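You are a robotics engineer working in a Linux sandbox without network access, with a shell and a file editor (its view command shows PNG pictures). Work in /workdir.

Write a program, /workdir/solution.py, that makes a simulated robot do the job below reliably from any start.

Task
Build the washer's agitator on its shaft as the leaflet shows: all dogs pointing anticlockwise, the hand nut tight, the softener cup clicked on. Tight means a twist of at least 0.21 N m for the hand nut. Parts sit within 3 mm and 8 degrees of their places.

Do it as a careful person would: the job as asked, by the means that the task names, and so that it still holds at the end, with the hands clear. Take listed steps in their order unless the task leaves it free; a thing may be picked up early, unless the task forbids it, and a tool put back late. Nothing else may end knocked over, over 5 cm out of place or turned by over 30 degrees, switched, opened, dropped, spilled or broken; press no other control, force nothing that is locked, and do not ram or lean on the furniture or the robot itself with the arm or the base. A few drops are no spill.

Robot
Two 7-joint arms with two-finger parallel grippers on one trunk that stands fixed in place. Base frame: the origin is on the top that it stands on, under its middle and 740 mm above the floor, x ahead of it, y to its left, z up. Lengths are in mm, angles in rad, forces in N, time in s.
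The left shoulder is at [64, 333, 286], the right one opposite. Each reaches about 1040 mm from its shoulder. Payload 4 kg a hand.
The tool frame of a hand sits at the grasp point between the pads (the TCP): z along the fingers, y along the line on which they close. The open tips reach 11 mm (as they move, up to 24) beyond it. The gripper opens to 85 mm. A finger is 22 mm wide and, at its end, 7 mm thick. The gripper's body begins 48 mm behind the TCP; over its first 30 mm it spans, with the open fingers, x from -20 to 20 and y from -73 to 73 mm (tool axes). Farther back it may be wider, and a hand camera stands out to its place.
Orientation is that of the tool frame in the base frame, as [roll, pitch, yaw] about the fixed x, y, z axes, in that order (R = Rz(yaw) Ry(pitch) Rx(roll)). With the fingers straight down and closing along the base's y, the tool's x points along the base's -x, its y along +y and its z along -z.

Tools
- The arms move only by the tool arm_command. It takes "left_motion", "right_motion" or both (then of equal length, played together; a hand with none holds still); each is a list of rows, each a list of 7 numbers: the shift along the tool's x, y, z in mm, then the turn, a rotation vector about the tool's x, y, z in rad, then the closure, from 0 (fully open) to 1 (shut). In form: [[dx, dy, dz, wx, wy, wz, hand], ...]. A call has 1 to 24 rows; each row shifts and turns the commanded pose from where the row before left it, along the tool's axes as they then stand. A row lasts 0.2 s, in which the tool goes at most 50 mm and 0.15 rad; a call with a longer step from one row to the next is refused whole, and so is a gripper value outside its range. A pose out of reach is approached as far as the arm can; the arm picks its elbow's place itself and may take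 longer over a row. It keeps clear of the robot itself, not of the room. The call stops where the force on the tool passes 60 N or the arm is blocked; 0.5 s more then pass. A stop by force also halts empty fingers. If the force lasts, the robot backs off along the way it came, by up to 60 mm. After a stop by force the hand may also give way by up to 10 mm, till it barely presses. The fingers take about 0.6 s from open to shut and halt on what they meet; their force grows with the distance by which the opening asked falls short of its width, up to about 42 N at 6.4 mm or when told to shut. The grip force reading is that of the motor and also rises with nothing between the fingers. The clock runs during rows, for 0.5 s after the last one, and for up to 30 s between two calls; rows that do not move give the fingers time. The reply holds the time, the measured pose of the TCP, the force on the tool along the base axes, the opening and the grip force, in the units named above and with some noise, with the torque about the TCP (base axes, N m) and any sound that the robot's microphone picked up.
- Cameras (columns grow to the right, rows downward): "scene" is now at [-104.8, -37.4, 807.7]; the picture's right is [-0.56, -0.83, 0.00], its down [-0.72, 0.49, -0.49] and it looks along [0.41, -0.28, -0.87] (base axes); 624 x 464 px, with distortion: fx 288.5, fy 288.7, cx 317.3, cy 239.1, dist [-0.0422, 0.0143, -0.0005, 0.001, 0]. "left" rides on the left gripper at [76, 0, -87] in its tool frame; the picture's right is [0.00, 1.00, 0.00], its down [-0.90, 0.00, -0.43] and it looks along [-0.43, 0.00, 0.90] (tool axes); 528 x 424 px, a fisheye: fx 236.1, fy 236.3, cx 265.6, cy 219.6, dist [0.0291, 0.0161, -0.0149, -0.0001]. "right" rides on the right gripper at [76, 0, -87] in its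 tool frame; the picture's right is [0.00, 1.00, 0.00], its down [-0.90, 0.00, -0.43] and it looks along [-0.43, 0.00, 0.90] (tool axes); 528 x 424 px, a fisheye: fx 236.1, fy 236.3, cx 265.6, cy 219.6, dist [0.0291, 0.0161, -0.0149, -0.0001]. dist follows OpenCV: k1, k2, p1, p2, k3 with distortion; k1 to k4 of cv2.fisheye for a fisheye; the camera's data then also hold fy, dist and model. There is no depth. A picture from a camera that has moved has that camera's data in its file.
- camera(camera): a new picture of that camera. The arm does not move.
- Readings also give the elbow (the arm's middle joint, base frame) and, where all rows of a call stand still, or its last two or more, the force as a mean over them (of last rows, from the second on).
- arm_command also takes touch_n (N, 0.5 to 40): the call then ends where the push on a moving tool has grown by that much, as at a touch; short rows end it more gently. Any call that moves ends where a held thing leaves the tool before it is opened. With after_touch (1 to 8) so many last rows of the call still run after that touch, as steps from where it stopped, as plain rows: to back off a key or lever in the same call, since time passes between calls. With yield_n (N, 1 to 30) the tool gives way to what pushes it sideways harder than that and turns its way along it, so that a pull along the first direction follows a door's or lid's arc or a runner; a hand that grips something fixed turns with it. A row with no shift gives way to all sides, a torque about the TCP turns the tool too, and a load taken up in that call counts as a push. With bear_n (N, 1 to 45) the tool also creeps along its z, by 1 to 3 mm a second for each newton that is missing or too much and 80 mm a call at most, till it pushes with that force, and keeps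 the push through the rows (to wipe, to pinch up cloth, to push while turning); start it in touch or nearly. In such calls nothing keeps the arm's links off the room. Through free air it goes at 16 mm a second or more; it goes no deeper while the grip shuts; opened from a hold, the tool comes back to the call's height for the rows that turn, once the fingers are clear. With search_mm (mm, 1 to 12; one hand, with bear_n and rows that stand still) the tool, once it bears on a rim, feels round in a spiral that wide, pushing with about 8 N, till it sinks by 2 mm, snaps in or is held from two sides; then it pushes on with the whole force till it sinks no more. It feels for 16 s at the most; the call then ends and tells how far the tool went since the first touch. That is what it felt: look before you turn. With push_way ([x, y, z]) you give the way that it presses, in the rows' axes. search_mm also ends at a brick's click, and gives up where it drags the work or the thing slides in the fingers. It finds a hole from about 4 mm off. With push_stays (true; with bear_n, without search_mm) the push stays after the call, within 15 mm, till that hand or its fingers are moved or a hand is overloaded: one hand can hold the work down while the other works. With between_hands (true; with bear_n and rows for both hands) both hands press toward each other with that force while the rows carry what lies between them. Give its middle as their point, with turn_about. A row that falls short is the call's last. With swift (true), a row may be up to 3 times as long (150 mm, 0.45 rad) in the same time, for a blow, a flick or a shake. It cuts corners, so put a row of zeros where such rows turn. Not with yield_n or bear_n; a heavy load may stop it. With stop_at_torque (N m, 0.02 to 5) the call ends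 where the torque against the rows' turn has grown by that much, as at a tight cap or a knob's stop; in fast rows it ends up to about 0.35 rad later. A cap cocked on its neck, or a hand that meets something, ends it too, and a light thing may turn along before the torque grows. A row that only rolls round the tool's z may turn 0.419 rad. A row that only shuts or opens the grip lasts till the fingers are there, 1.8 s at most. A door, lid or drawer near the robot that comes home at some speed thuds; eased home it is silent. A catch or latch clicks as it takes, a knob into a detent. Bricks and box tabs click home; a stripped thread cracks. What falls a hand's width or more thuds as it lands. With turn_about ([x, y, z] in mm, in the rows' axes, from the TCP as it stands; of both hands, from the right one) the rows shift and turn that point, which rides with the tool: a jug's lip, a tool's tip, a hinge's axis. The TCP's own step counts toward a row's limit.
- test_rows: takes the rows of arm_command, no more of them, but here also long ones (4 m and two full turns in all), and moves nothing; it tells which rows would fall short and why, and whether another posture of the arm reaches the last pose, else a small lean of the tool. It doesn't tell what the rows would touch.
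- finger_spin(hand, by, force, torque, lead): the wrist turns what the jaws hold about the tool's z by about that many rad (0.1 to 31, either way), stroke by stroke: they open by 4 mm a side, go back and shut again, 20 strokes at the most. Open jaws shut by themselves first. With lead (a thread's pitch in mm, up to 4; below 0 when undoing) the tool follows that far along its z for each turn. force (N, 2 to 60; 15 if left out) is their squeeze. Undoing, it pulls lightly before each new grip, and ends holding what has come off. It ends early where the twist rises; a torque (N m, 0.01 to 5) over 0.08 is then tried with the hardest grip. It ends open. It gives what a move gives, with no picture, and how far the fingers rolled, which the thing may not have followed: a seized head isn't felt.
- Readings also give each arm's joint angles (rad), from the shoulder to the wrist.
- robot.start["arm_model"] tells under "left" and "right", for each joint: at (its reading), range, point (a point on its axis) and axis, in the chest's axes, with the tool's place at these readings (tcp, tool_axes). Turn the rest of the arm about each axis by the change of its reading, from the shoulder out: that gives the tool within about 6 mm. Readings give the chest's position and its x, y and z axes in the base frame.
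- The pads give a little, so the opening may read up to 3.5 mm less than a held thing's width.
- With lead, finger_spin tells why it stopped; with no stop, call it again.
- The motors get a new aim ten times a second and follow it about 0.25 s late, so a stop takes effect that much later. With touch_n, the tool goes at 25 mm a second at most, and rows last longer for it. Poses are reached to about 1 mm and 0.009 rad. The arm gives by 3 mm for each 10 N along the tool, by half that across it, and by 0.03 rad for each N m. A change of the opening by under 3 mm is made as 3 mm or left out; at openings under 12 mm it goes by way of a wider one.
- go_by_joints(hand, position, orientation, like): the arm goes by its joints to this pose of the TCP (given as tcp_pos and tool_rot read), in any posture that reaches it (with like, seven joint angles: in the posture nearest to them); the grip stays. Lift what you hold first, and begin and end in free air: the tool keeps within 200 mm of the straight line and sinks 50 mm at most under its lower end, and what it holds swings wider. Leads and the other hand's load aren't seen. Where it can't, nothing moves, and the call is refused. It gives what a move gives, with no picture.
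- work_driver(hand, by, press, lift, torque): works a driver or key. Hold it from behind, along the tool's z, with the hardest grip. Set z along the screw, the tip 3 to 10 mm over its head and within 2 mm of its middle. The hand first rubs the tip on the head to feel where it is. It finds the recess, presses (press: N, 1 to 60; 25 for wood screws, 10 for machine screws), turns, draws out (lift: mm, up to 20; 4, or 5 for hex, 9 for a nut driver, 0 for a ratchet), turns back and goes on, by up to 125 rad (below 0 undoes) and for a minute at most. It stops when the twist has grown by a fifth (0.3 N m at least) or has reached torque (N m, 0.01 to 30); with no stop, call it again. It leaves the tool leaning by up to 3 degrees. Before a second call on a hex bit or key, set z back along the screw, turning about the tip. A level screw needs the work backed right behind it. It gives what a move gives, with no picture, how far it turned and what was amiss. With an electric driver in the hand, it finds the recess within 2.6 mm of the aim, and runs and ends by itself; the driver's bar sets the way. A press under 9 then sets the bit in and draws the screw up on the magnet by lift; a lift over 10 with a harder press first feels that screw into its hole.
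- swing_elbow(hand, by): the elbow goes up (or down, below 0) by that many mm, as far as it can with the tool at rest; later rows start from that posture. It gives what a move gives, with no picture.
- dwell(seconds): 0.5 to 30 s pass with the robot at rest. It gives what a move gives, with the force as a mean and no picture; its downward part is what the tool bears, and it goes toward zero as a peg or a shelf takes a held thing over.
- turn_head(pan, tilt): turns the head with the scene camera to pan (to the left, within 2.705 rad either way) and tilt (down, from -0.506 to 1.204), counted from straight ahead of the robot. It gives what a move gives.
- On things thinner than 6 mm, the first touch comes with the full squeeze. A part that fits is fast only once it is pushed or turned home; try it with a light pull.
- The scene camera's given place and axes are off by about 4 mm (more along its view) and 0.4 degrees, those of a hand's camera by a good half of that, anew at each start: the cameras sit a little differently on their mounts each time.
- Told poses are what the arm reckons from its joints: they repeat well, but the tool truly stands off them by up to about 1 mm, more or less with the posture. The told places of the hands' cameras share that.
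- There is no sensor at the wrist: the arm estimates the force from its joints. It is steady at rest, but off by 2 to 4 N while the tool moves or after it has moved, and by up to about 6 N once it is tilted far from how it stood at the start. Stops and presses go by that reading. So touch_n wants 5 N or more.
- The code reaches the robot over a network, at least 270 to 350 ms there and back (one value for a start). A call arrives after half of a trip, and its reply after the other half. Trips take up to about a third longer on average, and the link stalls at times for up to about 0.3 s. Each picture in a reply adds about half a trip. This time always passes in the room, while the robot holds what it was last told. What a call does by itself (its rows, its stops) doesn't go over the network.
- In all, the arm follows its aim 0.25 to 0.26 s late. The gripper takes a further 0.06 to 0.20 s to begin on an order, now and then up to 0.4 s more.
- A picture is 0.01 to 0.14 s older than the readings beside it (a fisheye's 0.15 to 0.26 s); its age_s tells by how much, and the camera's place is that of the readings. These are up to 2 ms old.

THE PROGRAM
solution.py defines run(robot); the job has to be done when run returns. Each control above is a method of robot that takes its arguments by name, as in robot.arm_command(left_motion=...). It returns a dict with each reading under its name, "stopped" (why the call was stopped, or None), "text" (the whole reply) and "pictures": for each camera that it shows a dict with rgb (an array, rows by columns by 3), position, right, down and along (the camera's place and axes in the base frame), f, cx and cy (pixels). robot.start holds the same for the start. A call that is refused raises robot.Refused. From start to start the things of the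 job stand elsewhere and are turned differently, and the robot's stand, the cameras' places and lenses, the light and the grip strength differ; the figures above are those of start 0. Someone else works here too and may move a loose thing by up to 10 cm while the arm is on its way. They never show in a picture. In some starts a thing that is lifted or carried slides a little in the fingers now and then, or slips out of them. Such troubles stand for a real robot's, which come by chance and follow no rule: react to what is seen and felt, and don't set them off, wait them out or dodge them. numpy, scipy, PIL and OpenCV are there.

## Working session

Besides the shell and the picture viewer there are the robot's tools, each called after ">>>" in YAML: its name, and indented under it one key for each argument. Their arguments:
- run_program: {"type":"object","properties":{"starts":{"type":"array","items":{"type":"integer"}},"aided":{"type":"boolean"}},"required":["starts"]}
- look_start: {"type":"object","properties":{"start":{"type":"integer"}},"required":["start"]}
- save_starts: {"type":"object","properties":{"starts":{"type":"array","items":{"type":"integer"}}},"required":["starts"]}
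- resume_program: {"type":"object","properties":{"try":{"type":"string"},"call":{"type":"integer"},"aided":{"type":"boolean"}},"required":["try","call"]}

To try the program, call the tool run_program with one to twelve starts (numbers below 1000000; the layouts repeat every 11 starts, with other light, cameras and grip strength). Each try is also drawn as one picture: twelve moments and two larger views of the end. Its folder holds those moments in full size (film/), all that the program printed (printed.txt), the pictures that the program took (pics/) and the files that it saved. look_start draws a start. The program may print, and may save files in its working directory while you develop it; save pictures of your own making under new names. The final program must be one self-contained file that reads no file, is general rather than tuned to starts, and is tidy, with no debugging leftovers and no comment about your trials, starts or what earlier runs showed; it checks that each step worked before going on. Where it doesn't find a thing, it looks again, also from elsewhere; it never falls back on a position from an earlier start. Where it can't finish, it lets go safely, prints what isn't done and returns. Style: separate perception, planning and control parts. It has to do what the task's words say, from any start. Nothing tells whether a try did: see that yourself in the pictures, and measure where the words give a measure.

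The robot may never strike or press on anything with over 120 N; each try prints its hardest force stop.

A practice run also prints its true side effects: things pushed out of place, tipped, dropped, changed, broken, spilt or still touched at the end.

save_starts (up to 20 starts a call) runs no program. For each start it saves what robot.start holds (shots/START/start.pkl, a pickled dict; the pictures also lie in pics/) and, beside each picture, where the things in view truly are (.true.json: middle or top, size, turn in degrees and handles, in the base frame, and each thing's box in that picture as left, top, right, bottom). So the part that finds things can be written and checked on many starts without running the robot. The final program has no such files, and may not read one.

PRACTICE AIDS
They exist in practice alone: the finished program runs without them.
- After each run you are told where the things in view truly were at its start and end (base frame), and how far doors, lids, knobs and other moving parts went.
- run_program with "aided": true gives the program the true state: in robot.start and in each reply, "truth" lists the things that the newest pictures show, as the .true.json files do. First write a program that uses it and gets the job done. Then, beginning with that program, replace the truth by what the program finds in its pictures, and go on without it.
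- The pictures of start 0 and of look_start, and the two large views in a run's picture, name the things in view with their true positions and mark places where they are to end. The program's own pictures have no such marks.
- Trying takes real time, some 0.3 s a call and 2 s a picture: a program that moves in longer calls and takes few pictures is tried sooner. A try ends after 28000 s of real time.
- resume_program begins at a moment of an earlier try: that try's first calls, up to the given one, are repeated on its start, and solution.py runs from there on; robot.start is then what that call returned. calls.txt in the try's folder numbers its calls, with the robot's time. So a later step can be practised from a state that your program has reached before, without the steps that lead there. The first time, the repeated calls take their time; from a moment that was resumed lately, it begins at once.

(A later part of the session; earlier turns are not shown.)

View /workdir/tmp/a.png

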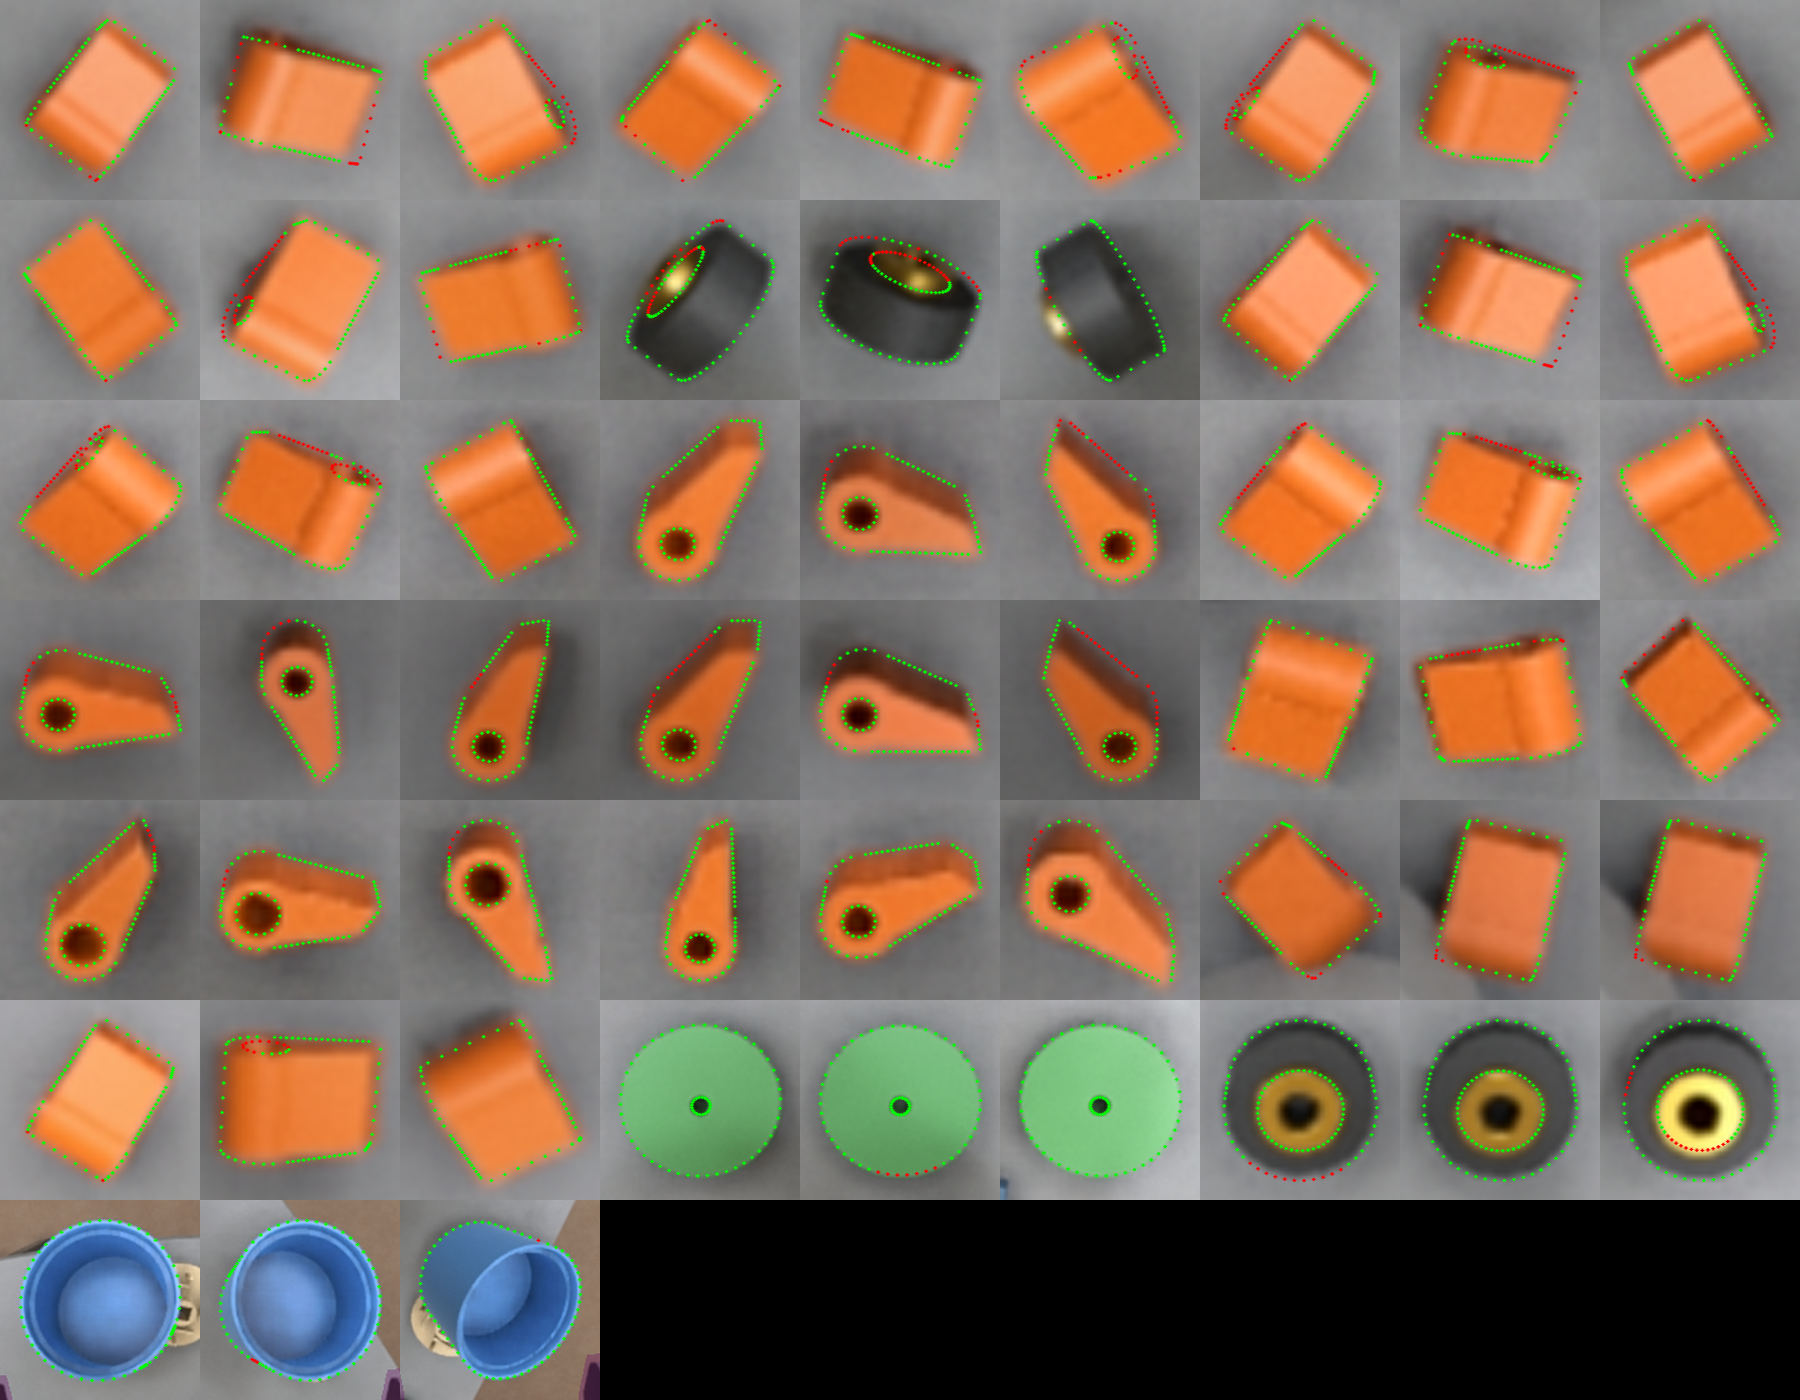

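```bash
cd /workdir; wc -l src/*; cat src/0_debug.py; cat src/1_geometry.py src/2_parts.py
```

```text
   28 src/0_debug.py
  152 src/1_geometry.py
  277 src/2_parts.py
  468 src/3_perception.py
  300 src/4_planning.py
  125 src/5_control.py
  472 src/6_job.py
 1822 total
CALLS = [0]
CALL_LIMIT = 900
def note(*words):
    with open("trace.txt", "a") as f: print(*words, file=f)
def trace(arm, tag=""):
    r = arm.reading; h = arm.side
    extra = [l for l in r['text'].split('\n') if not l.startswith(('left', 'right', 'chest', 'head', 't:', 'truth'))]
    note('   ', CALLS[0], h[0], r['t'], r[h + '_tcp_pos'], r[h + '_tool_rot'], 'F', r[h + '_contact_force'], 'w', r[h + '_grip_width'], r[h + '_grasp_force'], 'q', [round(q, 1) for q in r[h + '_joint angles']], tag or '', *[e[:110] for e in extra])
def trace_look(arm, view):
    import pickle
    with open("looks.pkl", "ab") as f: pickle.dump(dict(call=CALLS[0], side=arm.side, tool=view.tool, mount=arm.mount, width=arm.width, gains=view.gains, truth=LAST.get('truth')), f)
    note('    look', CALLS[0])
LAST = {}
class DevLimit(BaseException): pass
class Counted:
    def __init__(self, robot): self._robot = robot; self.start = robot.start; self.Refused = robot.Refused
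    def __getattr__(self, name):
        def call(**kw):
            CALLS[0] += 1
            if CALLS[0] > CALL_LIMIT: raise DevLimit()
            r = getattr(self._robot, name)(**kw); LAST.clear(); LAST.update(r); return r
        return call
if 'run' in globals():
    _run = run
    def run(robot):
        try: _run(Counted(robot))
        except DevLimit: print("DEV LIMIT")
        print("calls", CALLS[0])
"""Builds the washer's agitator on its shaft, in the leaflet's order.

The file has six sections: geometry, the parts' shapes, perception, planning, control and the job.
Lengths are in mm and angles in rad. A pose is a 4 x 4 matrix, in the base frame unless named otherwise.
"""
import collections
import functools
import itertools
import math
from dataclasses import dataclass

import cv2
import numpy as np
from scipy import ndimage
from scipy.spatial.transform import Rotation

# ======================================================================================================
# Geometry
# ======================================================================================================

UP = np.array([0.0, 0.0, 1.0])
TURN = 2 * math.pi
DEG = math.pi / 180


def pose_of(position=(0, 0, 0), rotvec=(0, 0, 0)):
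    pose = np.eye(4)
    pose[:3, :3] = cv2.Rodrigues(np.array(rotvec, float))[0]
    pose[:3, 3] = position
    return pose


def pose_from_axes(position, axes):
    """The pose whose x, y and z axes are the given three, squared up."""
    u, _, vt = np.linalg.svd(np.array(axes, float).T)
    pose = pose_of(position)
    pose[:3, :3] = u @ vt
    return pose


def upright(x, y, z, yaw=0.0):
    return pose_of((x, y, z), (0, 0, yaw))


def tool_down(position, heading, lean=0.0):
    """Fingers down and the camera toward heading; a lean swings the wrist toward the camera's side."""
    return upright(*position, heading) @ pose_of(rotvec=(math.pi, 0, 0)) @ pose_of(rotvec=(0, -lean, 0))


def inverse(pose):
    return np.linalg.inv(pose)


def apply(pose, points):
    return np.asarray(points, float) @ pose[:3, :3].T + pose[:3, 3]


def shifted(pose, shift):
    return pose_of(shift) @ pose


def raised(pose, height):
    return shifted(pose, UP * height)


def nudged(pose, change, about):
    """pose after a shift change[:3] and a turn change[3:], both taken in the frame about."""
    return about @ pose_of(change[:3], change[3:6]) @ inverse(about) @ pose


def yaw_of(pose):
    return math.atan2(pose[1, 0], pose[0, 0])


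def lean_of(tool):
    return -math.asin(tool[2, 0])


def tilt_of(pose):
    return math.acos(np.clip(pose[2, 2], -1, 1))


def turn_between(a, b):
    """Rotation vector from pose a to pose b, in a's axes."""
    return Rotation.from_matrix(a[:3, :3].T @ b[:3, :3]).as_rotvec()


def steps_between(a, b, length, angle=0.14):
    """Evenly spaced poses on the straight way from a to b, the last being b."""
    shift, turn = b[:3, 3] - a[:3, 3], turn_between(a, b)
    count = max(1, math.ceil(np.linalg.norm(shift) / length), math.ceil(np.linalg.norm(turn) / angle))
    return [shifted(a, share * shift) @ pose_of(rotvec=share * turn) for share in np.arange(1, count + 1) / count]


def wrap(angle, period=TURN):
    return (angle + period / 2) % period - period / 2


def direction(angle):
    return np.array([math.cos(angle), math.sin(angle), 0.0])


def apart(a, b):
    """Level distance between two poses."""
    return float(np.hypot(*(a[:2, 3] - b[:2, 3])))


def circle(radius, count=48, centre=(0, 0)):
    angles = (np.arange(count) + 0.5) * TURN / count
    return np.c_[np.cos(angles), np.sin(angles)] * radius / math.cos(math.pi / count) + centre


def rectangle(x0, x1, y0, y1):
    return np.array([[x1, y0], [x1, y1], [x0, y1], [x0, y0]], float)


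def square(half):
    return rectangle(-half, half, -half, half)


def side_normals(outline):
    """Outward normals of an anticlockwise outline's sides."""
    sides = np.roll(outline, -1, axis=0) - outline
    return np.c_[sides[:, 1], -sides[:, 0], np.zeros(len(sides))] / np.linalg.norm(sides, axis=1)[:, None]


class Prism:
    """A convex outline drawn out along z."""

    def __init__(self, outline, low, high):
        self.outline, self.low, self.high = outline, low, high
        walls = side_normals(outline)
        self.normals = np.vstack([walls, UP, -UP])
        self.offsets = np.r_[(walls[:, :2] * outline).sum(1), high, -low]
        self.corners = np.vstack([np.c_[outline, np.full(len(outline), z)] for z in (low, high)])

    def gaps(self, points):
        return (points @ self.normals.T - self.offsets).max(1)

    def crossed(self, eye, points, inset=0.4):
        """Whether each line from eye through a point meets the prism, and whether it does so first."""
        rate = (points - eye) @ self.normals.T
        rate[np.abs(rate) < 1e-9] = 1e-9
        at = (self.offsets - inset - self.normals @ eye) / rate
        enters = np.where(rate < 0, at, 0).max(1)
        met = enters < np.where(rate > 0, at, np.inf).min(1)
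        return met, met & (enters < 1)


def cylinder(radius, low, high, count=48):
    return Prism(circle(radius, count), low, high)


# ======================================================================================================
# The parts' shapes. Each has its origin under the middle of its bore.
# ======================================================================================================

# How the colour changes from outside an edge to inside it, as weights on red, green and blue.
LIGHT = np.array([0.58, 0.58, 0.58])
DARK = -LIGHT
BLUE = np.array([-0.7, 0.0, 0.7])
GREEN = np.array([-0.41, 0.82, -0.41])
ORANGE = np.array([0.8, -0.1, -0.6])
TAN = np.array([0.7, 0.1, -0.7])

# An OUTLINE shows against the background only, a LIP wherever it is a skyline, a MARK on its face.
OUTLINE, LIP, MARK = range(3)


def edge_rows(outline, z, cap, contrast, rule, count=56, wall=1):
    """Samples along an outline at height z: point, tangent, the two faces' normals, contrast, rule."""
    sides = np.roll(outline, -1, axis=0) - outline
    lengths = np.linalg.norm(sides, axis=1)
    rows = []
    for corner, side, length, normal in zip(outline, sides, lengths, side_normals(outline)):
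        samples = max(1, round(count * length / lengths.sum()))
        margin = 0.08 if samples > 2 else 0.0
        for share in margin + (1 - 2 * margin) * (np.arange(samples) + 0.5) / samples:
            rows.append([*(corner + share * side), z, *side / length, 0, *UP * cap, *normal * wall,
                         *contrast, rule])
    return rows


def outline_edges(prism, contrast, count=56):
    rows = edge_rows(prism.outline, prism.high, 1, contrast, OUTLINE, count)
    rows += edge_rows(prism.outline, prism.low, -1, contrast, OUTLINE, count)
    walls = side_normals(prism.outline)
    height = prism.high - prism.low
    samples = int(np.clip(height / np.ptp(prism.outline) * 12, 0, 8))
    for corner, before, after in zip(prism.outline, np.roll(walls, 1, axis=0), walls):
        for share in (np.arange(samples) + 0.5) / max(samples, 1):
            rows.append([*corner, prism.low + share * height, *UP, *before, *after, *contrast, OUTLINE])
    return rows


def mark_edges(outline, z, contrast, cap=1, count=24):
    return edge_rows(outline, z, cap, contrast, MARK, count)


def bore_edges(radius, low, high, contrast):
    return (edge_rows(circle(radius), high, 1, contrast, LIP, wall=-1)
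            + edge_rows(circle(radius), low, -1, contrast, LIP, wall=-1))


class Shape:
    """The edges by which a thing is known in a picture, and the solids that hide some of them."""

    def __init__(self, rows, solids=()):
        table = np.array(rows, float)
        self.points, self.tangents, self.face_a, self.face_b, self.contrast = (
            table[:, i:i + 3] for i in range(0, 15, 3))
        self.rule = table[:, 15]
        self.outward = self.face_b + self.face_a * (self.rule != MARK)[:, None]
        self.solids = solids

    def seen_from(self, eye):
        sight = eye - self.points
        front_a, front_b = (sight * self.face_a).sum(1), (sight * self.face_b).sum(1)
        facing = front_a > 0.2 * np.linalg.norm(sight, axis=1)
        seen = np.flatnonzero(np.where(self.rule == MARK, facing, front_a * front_b < 0))
        for solid in self.solids:
            backed, hidden = solid.crossed(eye, self.points[seen])
            seen = seen[~np.where(self.rule[seen] == OUTLINE, backed, hidden)]
        return seen


# A place to hold a part by: a point between the pads, its width there, and the line on which they close.
# With no line, any that is square to the part's axis will do.
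Pinch = collections.namedtuple("Pinch", "point width line", defaults=[None])


@dataclass(frozen=True, eq=False)
class Part:
    name: str
    shape: Shape
    bulk: tuple         # prisms that enclose it
    colour: str
    spot: tuple         # as a spot in a picture: inner radius, outer radius, height
    symmetry: int       # like positions in a full turn; 0 for a round part
    width: float        # between the pads
    opening: float      # of the fingers on the way to it
    tips: tuple         # heights of the finger tips on it, the best first
    entry: float        # its height where it meets its guide
    guided: float       # the height under which its guide holds it
    seat: float         # its height in the finished agitator
    pinches: tuple      # for moving it about or standing it up
    rim: float = 0.0    # distance of the grip from its axis
    face: Shape = None  # what shows best on the shaft, if not its whole shape

    @property
    def least_merit(self):
        """Shadows and print can look like a dark part, so it has to fit better."""
        return 0.75 if self.colour == "dark" else 0.55

    @property
    def corners(self):
        return np.vstack([prism.corners for prism in self.bulk])

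    @property
    def height(self):
        return max(prism.high for prism in self.bulk)

    @property
    def radius(self):
        return float(np.hypot(*self.corners[:, :2].T).max())

    @property
    def filling(self):
        """Points throughout its bulk."""
        return np.vstack([self.corners * (share, share, 1) for share in (0, 0.35, 0.7, 1)])

    @property
    def middle(self):
        return (self.corners.min(0) + self.corners.max(0)) / 2


PLATE_HALF, PLATE_TOP = 125.0, 12.0
SHOULDER, SHAFT_TOP = 193.5, 231.0
PIN_CIRCLE, PIN_TOP = 31.2, 199.0
THREAD_PITCH, THREAD_START = 1.25, 225.4


def plate_shape():
    slab = Prism(square(PLATE_HALF - 0.3), 0, PLATE_TOP - 0.3)
    rows = outline_edges(slab, BLUE, 100)
    for corner in square(110):
        rows += mark_edges(circle(4.3, 10, corner), PLATE_TOP + 0.5, -BLUE, count=10)
    return Shape(rows, [slab])


def base_part():
    skirt, column = cylinder(105.2, 0, 4, 72), cylinder(21.5, 4, 165)
    rows = outline_edges(skirt, LIGHT) + outline_edges(column, LIGHT)
    rows += mark_edges(square(6.3), 165, DARK, count=32) + mark_edges(square(6.3), 0, DARK, -1)
    bulk = tuple(cylinder(radius, 0, top, 16) for radius, top in ((105, 32), (85, 50), (58, 68), (34, 80), (22, 165)))
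    return Part("vaned base", Shape(rows, [skirt, column, cylinder(70, 4, 45, 16)]), bulk, "white", (0, 100, 8), 4,
                width=43, opening=66, tips=(152,), entry=SHAFT_TOP, guided=25, seat=PLATE_TOP,
                pinches=(Pinch((0, 0, 150), 43),))


def ring_part():
    rows = outline_edges(cylinder(29, 0, 8), DARK) + bore_edges(22.7, 0, 8, DARK)
    return Part("thrust ring", Shape(rows), (cylinder(29, 0, 8, 16),), "dark", (22, 30, 4), 0,
                width=57, opening=72, tips=(2,), entry=177, guided=173, seat=89, pinches=(Pinch((0, 0, 4), 57),))


def auger_part():
    drum, flight = cylinder(46.8, 0, 94), cylinder(63, 8, 68, 24)
    rows = outline_edges(drum, LIGHT) + mark_edges(circle(46.7), 94, LIGHT) + mark_edges(circle(42.8), 94, DARK)
    return Part("auger", Shape(rows, [drum, flight]), (cylinder(64, 0, 70, 16), cylinder(47, 0, 94, 16)),
                "white", (36, 58, 70), 0, width=4.5, opening=20, tips=(76,), entry=177, guided=106, seat=97,
                pinches=(Pinch((0, 0, 84), 4.5),), rim=44.7)


def cam_part():
    disc, hub = cylinder(41.3, 0, 5.8), cylinder(12, 5.8, 24.5)
    rows = outline_edges(disc, TAN) + outline_edges(hub, TAN)
    rows += mark_edges(square(6.3), 24.5, DARK, count=32) + mark_edges(square(6.3), 0, DARK, -1)
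    rib = rectangle(20.8, 24, -4, 19.6)
    for _ in range(4):
        rib = rib[:, ::-1] * (-1, 1)
        rows += mark_edges(rib, 10.8, LIGHT, count=14)
    return Part("drive cam", Shape(rows, [disc, hub]), (cylinder(41.3, 0, 6, 16), cylinder(34, 0, 24.5, 16)),
                "tan", (0, 40, 6), 4, width=24, opening=35, tips=(13.5,), entry=SHAFT_TOP, guided=189, seat=177,
                pinches=(Pinch((0, 0, 20), 24),))


def dog_part():
    head = [6.55 * direction(angle)[:2] for angle in np.linspace(166 * DEG, 369 * DEG, 15)]
    body = Prism(np.array(head + [(3.0, 21.1), (-2.1, 18.0)]), 0, 18)
    rows = outline_edges(body, ORANGE)
    rows += mark_edges(circle(2.8, 16), 18, DARK, count=16) + mark_edges(circle(3.8, 16), 0, DARK, -1, 16)
    face = Shape(mark_edges(body.outline, 18, ORANGE, count=56) + mark_edges(circle(2.8, 16), 18, DARK, count=16))
    return Part("dog", Shape(rows, [body]), (body,), "orange", (0, 9, 10), 1,
                width=13, opening=25, tips=(10, 13.5), entry=PIN_TOP, guided=191, seat=183, face=face,
                pinches=(Pinch((0, 0, 9), 13, (1, 0, 0)), Pinch((0, 7.2, 9), 27, (0, 1, 0))))


def retainer_part():
    disc, hub = cylinder(37.9, 0, 3.5), cylinder(12, 3.5, 16)
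    rows = outline_edges(disc, GREEN) + outline_edges(hub, GREEN)
    rows += mark_edges(circle(4.4, 20), 16, DARK, count=20) + mark_edges(circle(4.4, 20), 0, DARK, -1, 20)
    return Part("retainer", Shape(rows, [disc, hub]), (cylinder(38, 0, 4, 16), cylinder(12, 0, 16, 16)),
                "green", (0, 36, 4), 0, width=24, opening=38, tips=(5.5,), entry=SHAFT_TOP, guided=211, seat=201.5,
                pinches=(Pinch((0, 0, 11), 24), Pinch((0, 0, 1.8), 75.5)))


def nut_part():
    body = cylinder(16, 4, 17)
    rows = outline_edges(body, DARK) + mark_edges(circle(4.4, 20), 17, DARK, count=20)
    rows += mark_edges(circle(9), 4, TAN, -1)
    return Part("hand nut", Shape(rows, [body]), (cylinder(16, 4, 17, 16), cylinder(9, 0, 4, 16)), "dark", (0, 15, 10), 0,
                width=31, opening=46, tips=(4, 8), entry=SHAFT_TOP, guided=227.5, seat=217.5,
                pinches=(Pinch((0, 0, 10.5), 31),))


def cup_part():
    wall, knob = cylinder(51, 0, 77.5), cylinder(18, 77.5, 97)
    rows = outline_edges(wall, BLUE) + outline_edges(knob, BLUE)
    rows += mark_edges(circle(47.8), 77.5, DARK) + mark_edges(circle(16.3), 97, LIGHT)
    return Part("softener cup", Shape(rows, [wall, knob]), (cylinder(51, 0, 78, 16), cylinder(18, 0, 97, 16)),
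                "blue", (0, 48, 45), 0, width=36, opening=52, tips=(76,), entry=191, guided=188, seat=184,
                pinches=(Pinch((0, 0, 88), 36),))


PLATE = plate_shape()
SHAFT = Shape(mark_edges(square(6), SHOULDER, -BLUE, count=32))
BASE, RING, AUGER, CAM = base_part(), ring_part(), auger_part(), cam_part()
DOG, RETAINER, NUT, CUP = dog_part(), retainer_part(), nut_part(), cup_part()
LEAFLET_ORDER = (BASE, RING, AUGER, CAM, DOG, DOG, DOG, DOG, RETAINER, NUT, CUP)


@dataclass(eq=False)
class Thing:
    """A part at a pose; merit tells how well a picture bore it out."""
    part: Part
    pose: np.ndarray
    merit: float = 1.0
    seen_from: float = 0.0      # the camera's distance

    @property
    def credit(self):
        return self.merit - self.seen_from / 1000

    @property
    def middle(self):
        return apply(self.pose, self.part.middle)

    @property
    def bottom(self):
        return float(apply(self.pose, self.part.corners)[:, 2].min())

    @property
    def standing(self):
        """Whether it is the right way up on the bare table."""
        return tilt_of(self.pose) < DEG and abs(self.pose[2, 3]) < 0.5

    def blocks(self):
        return [apply(self.pose, prism.corners) for prism in self.part.bulk]

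    def overlaps(self, other):
        """Whether the two would take up the same piece of the table."""
        outlines = [cv2.convexHull(np.vstack(thing.blocks())[:, :2].astype(np.float32)) for thing in (self, other)]
        return cv2.intersectConvexConvex(*outlines)[0] > 0.2 * min(map(cv2.contourArea, outlines))


def finger_reach(width):
    """How far the finger tips stand beyond the TCP at an opening."""
    return math.sqrt(57.5 ** 2 - (width / 2 - 5.7) ** 2) - 33.0


def hand_blocks(width):
    """The fingers, their links and the palm as convex blocks of corners in the tool frame."""
    pad, tip = width / 2, finger_reach(width)
    finger = (11, [(pad, tip), (pad + 7, tip), (pad + 14, tip - 38), (pad, tip - 38)])
    links = (19, [(pad - 1, tip - 38), (pad + 24, tip - 32), (pad + 36, -50), (45, -80), (4, -56)])
    blocks = [np.array([(x, side * y, z) for x in (-half, half) for y, z in profile])
              for half, profile in (finger, links) for side in (-1, 1)]
    return blocks + [Prism(rectangle(-20, 20, -40, 40), -80, -48).corners]


CAMERA_PLACE = 76, 0, -87
WRIST = 310.0       # from the TCP back to the joint where the hand bends
ARM_FOOT = {"left": (60.0, 330.0), "right": (60.0, -330.0)}
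ROBOT_BLOCKS = [prism.corners for prism in (
    cylinder(52, 0, 70, 16), Prism(rectangle(-125, 73, -29, 29), 0, 116), Prism(rectangle(-125, 22, -28, 28), 0, 700),
    *(Prism(circle(50, 16, foot), 0, 240) for foot in ARM_FOOT.values()),
    *(Prism(circle(70, 16, foot), 235, 335) for foot in ARM_FOOT.values()))]
```

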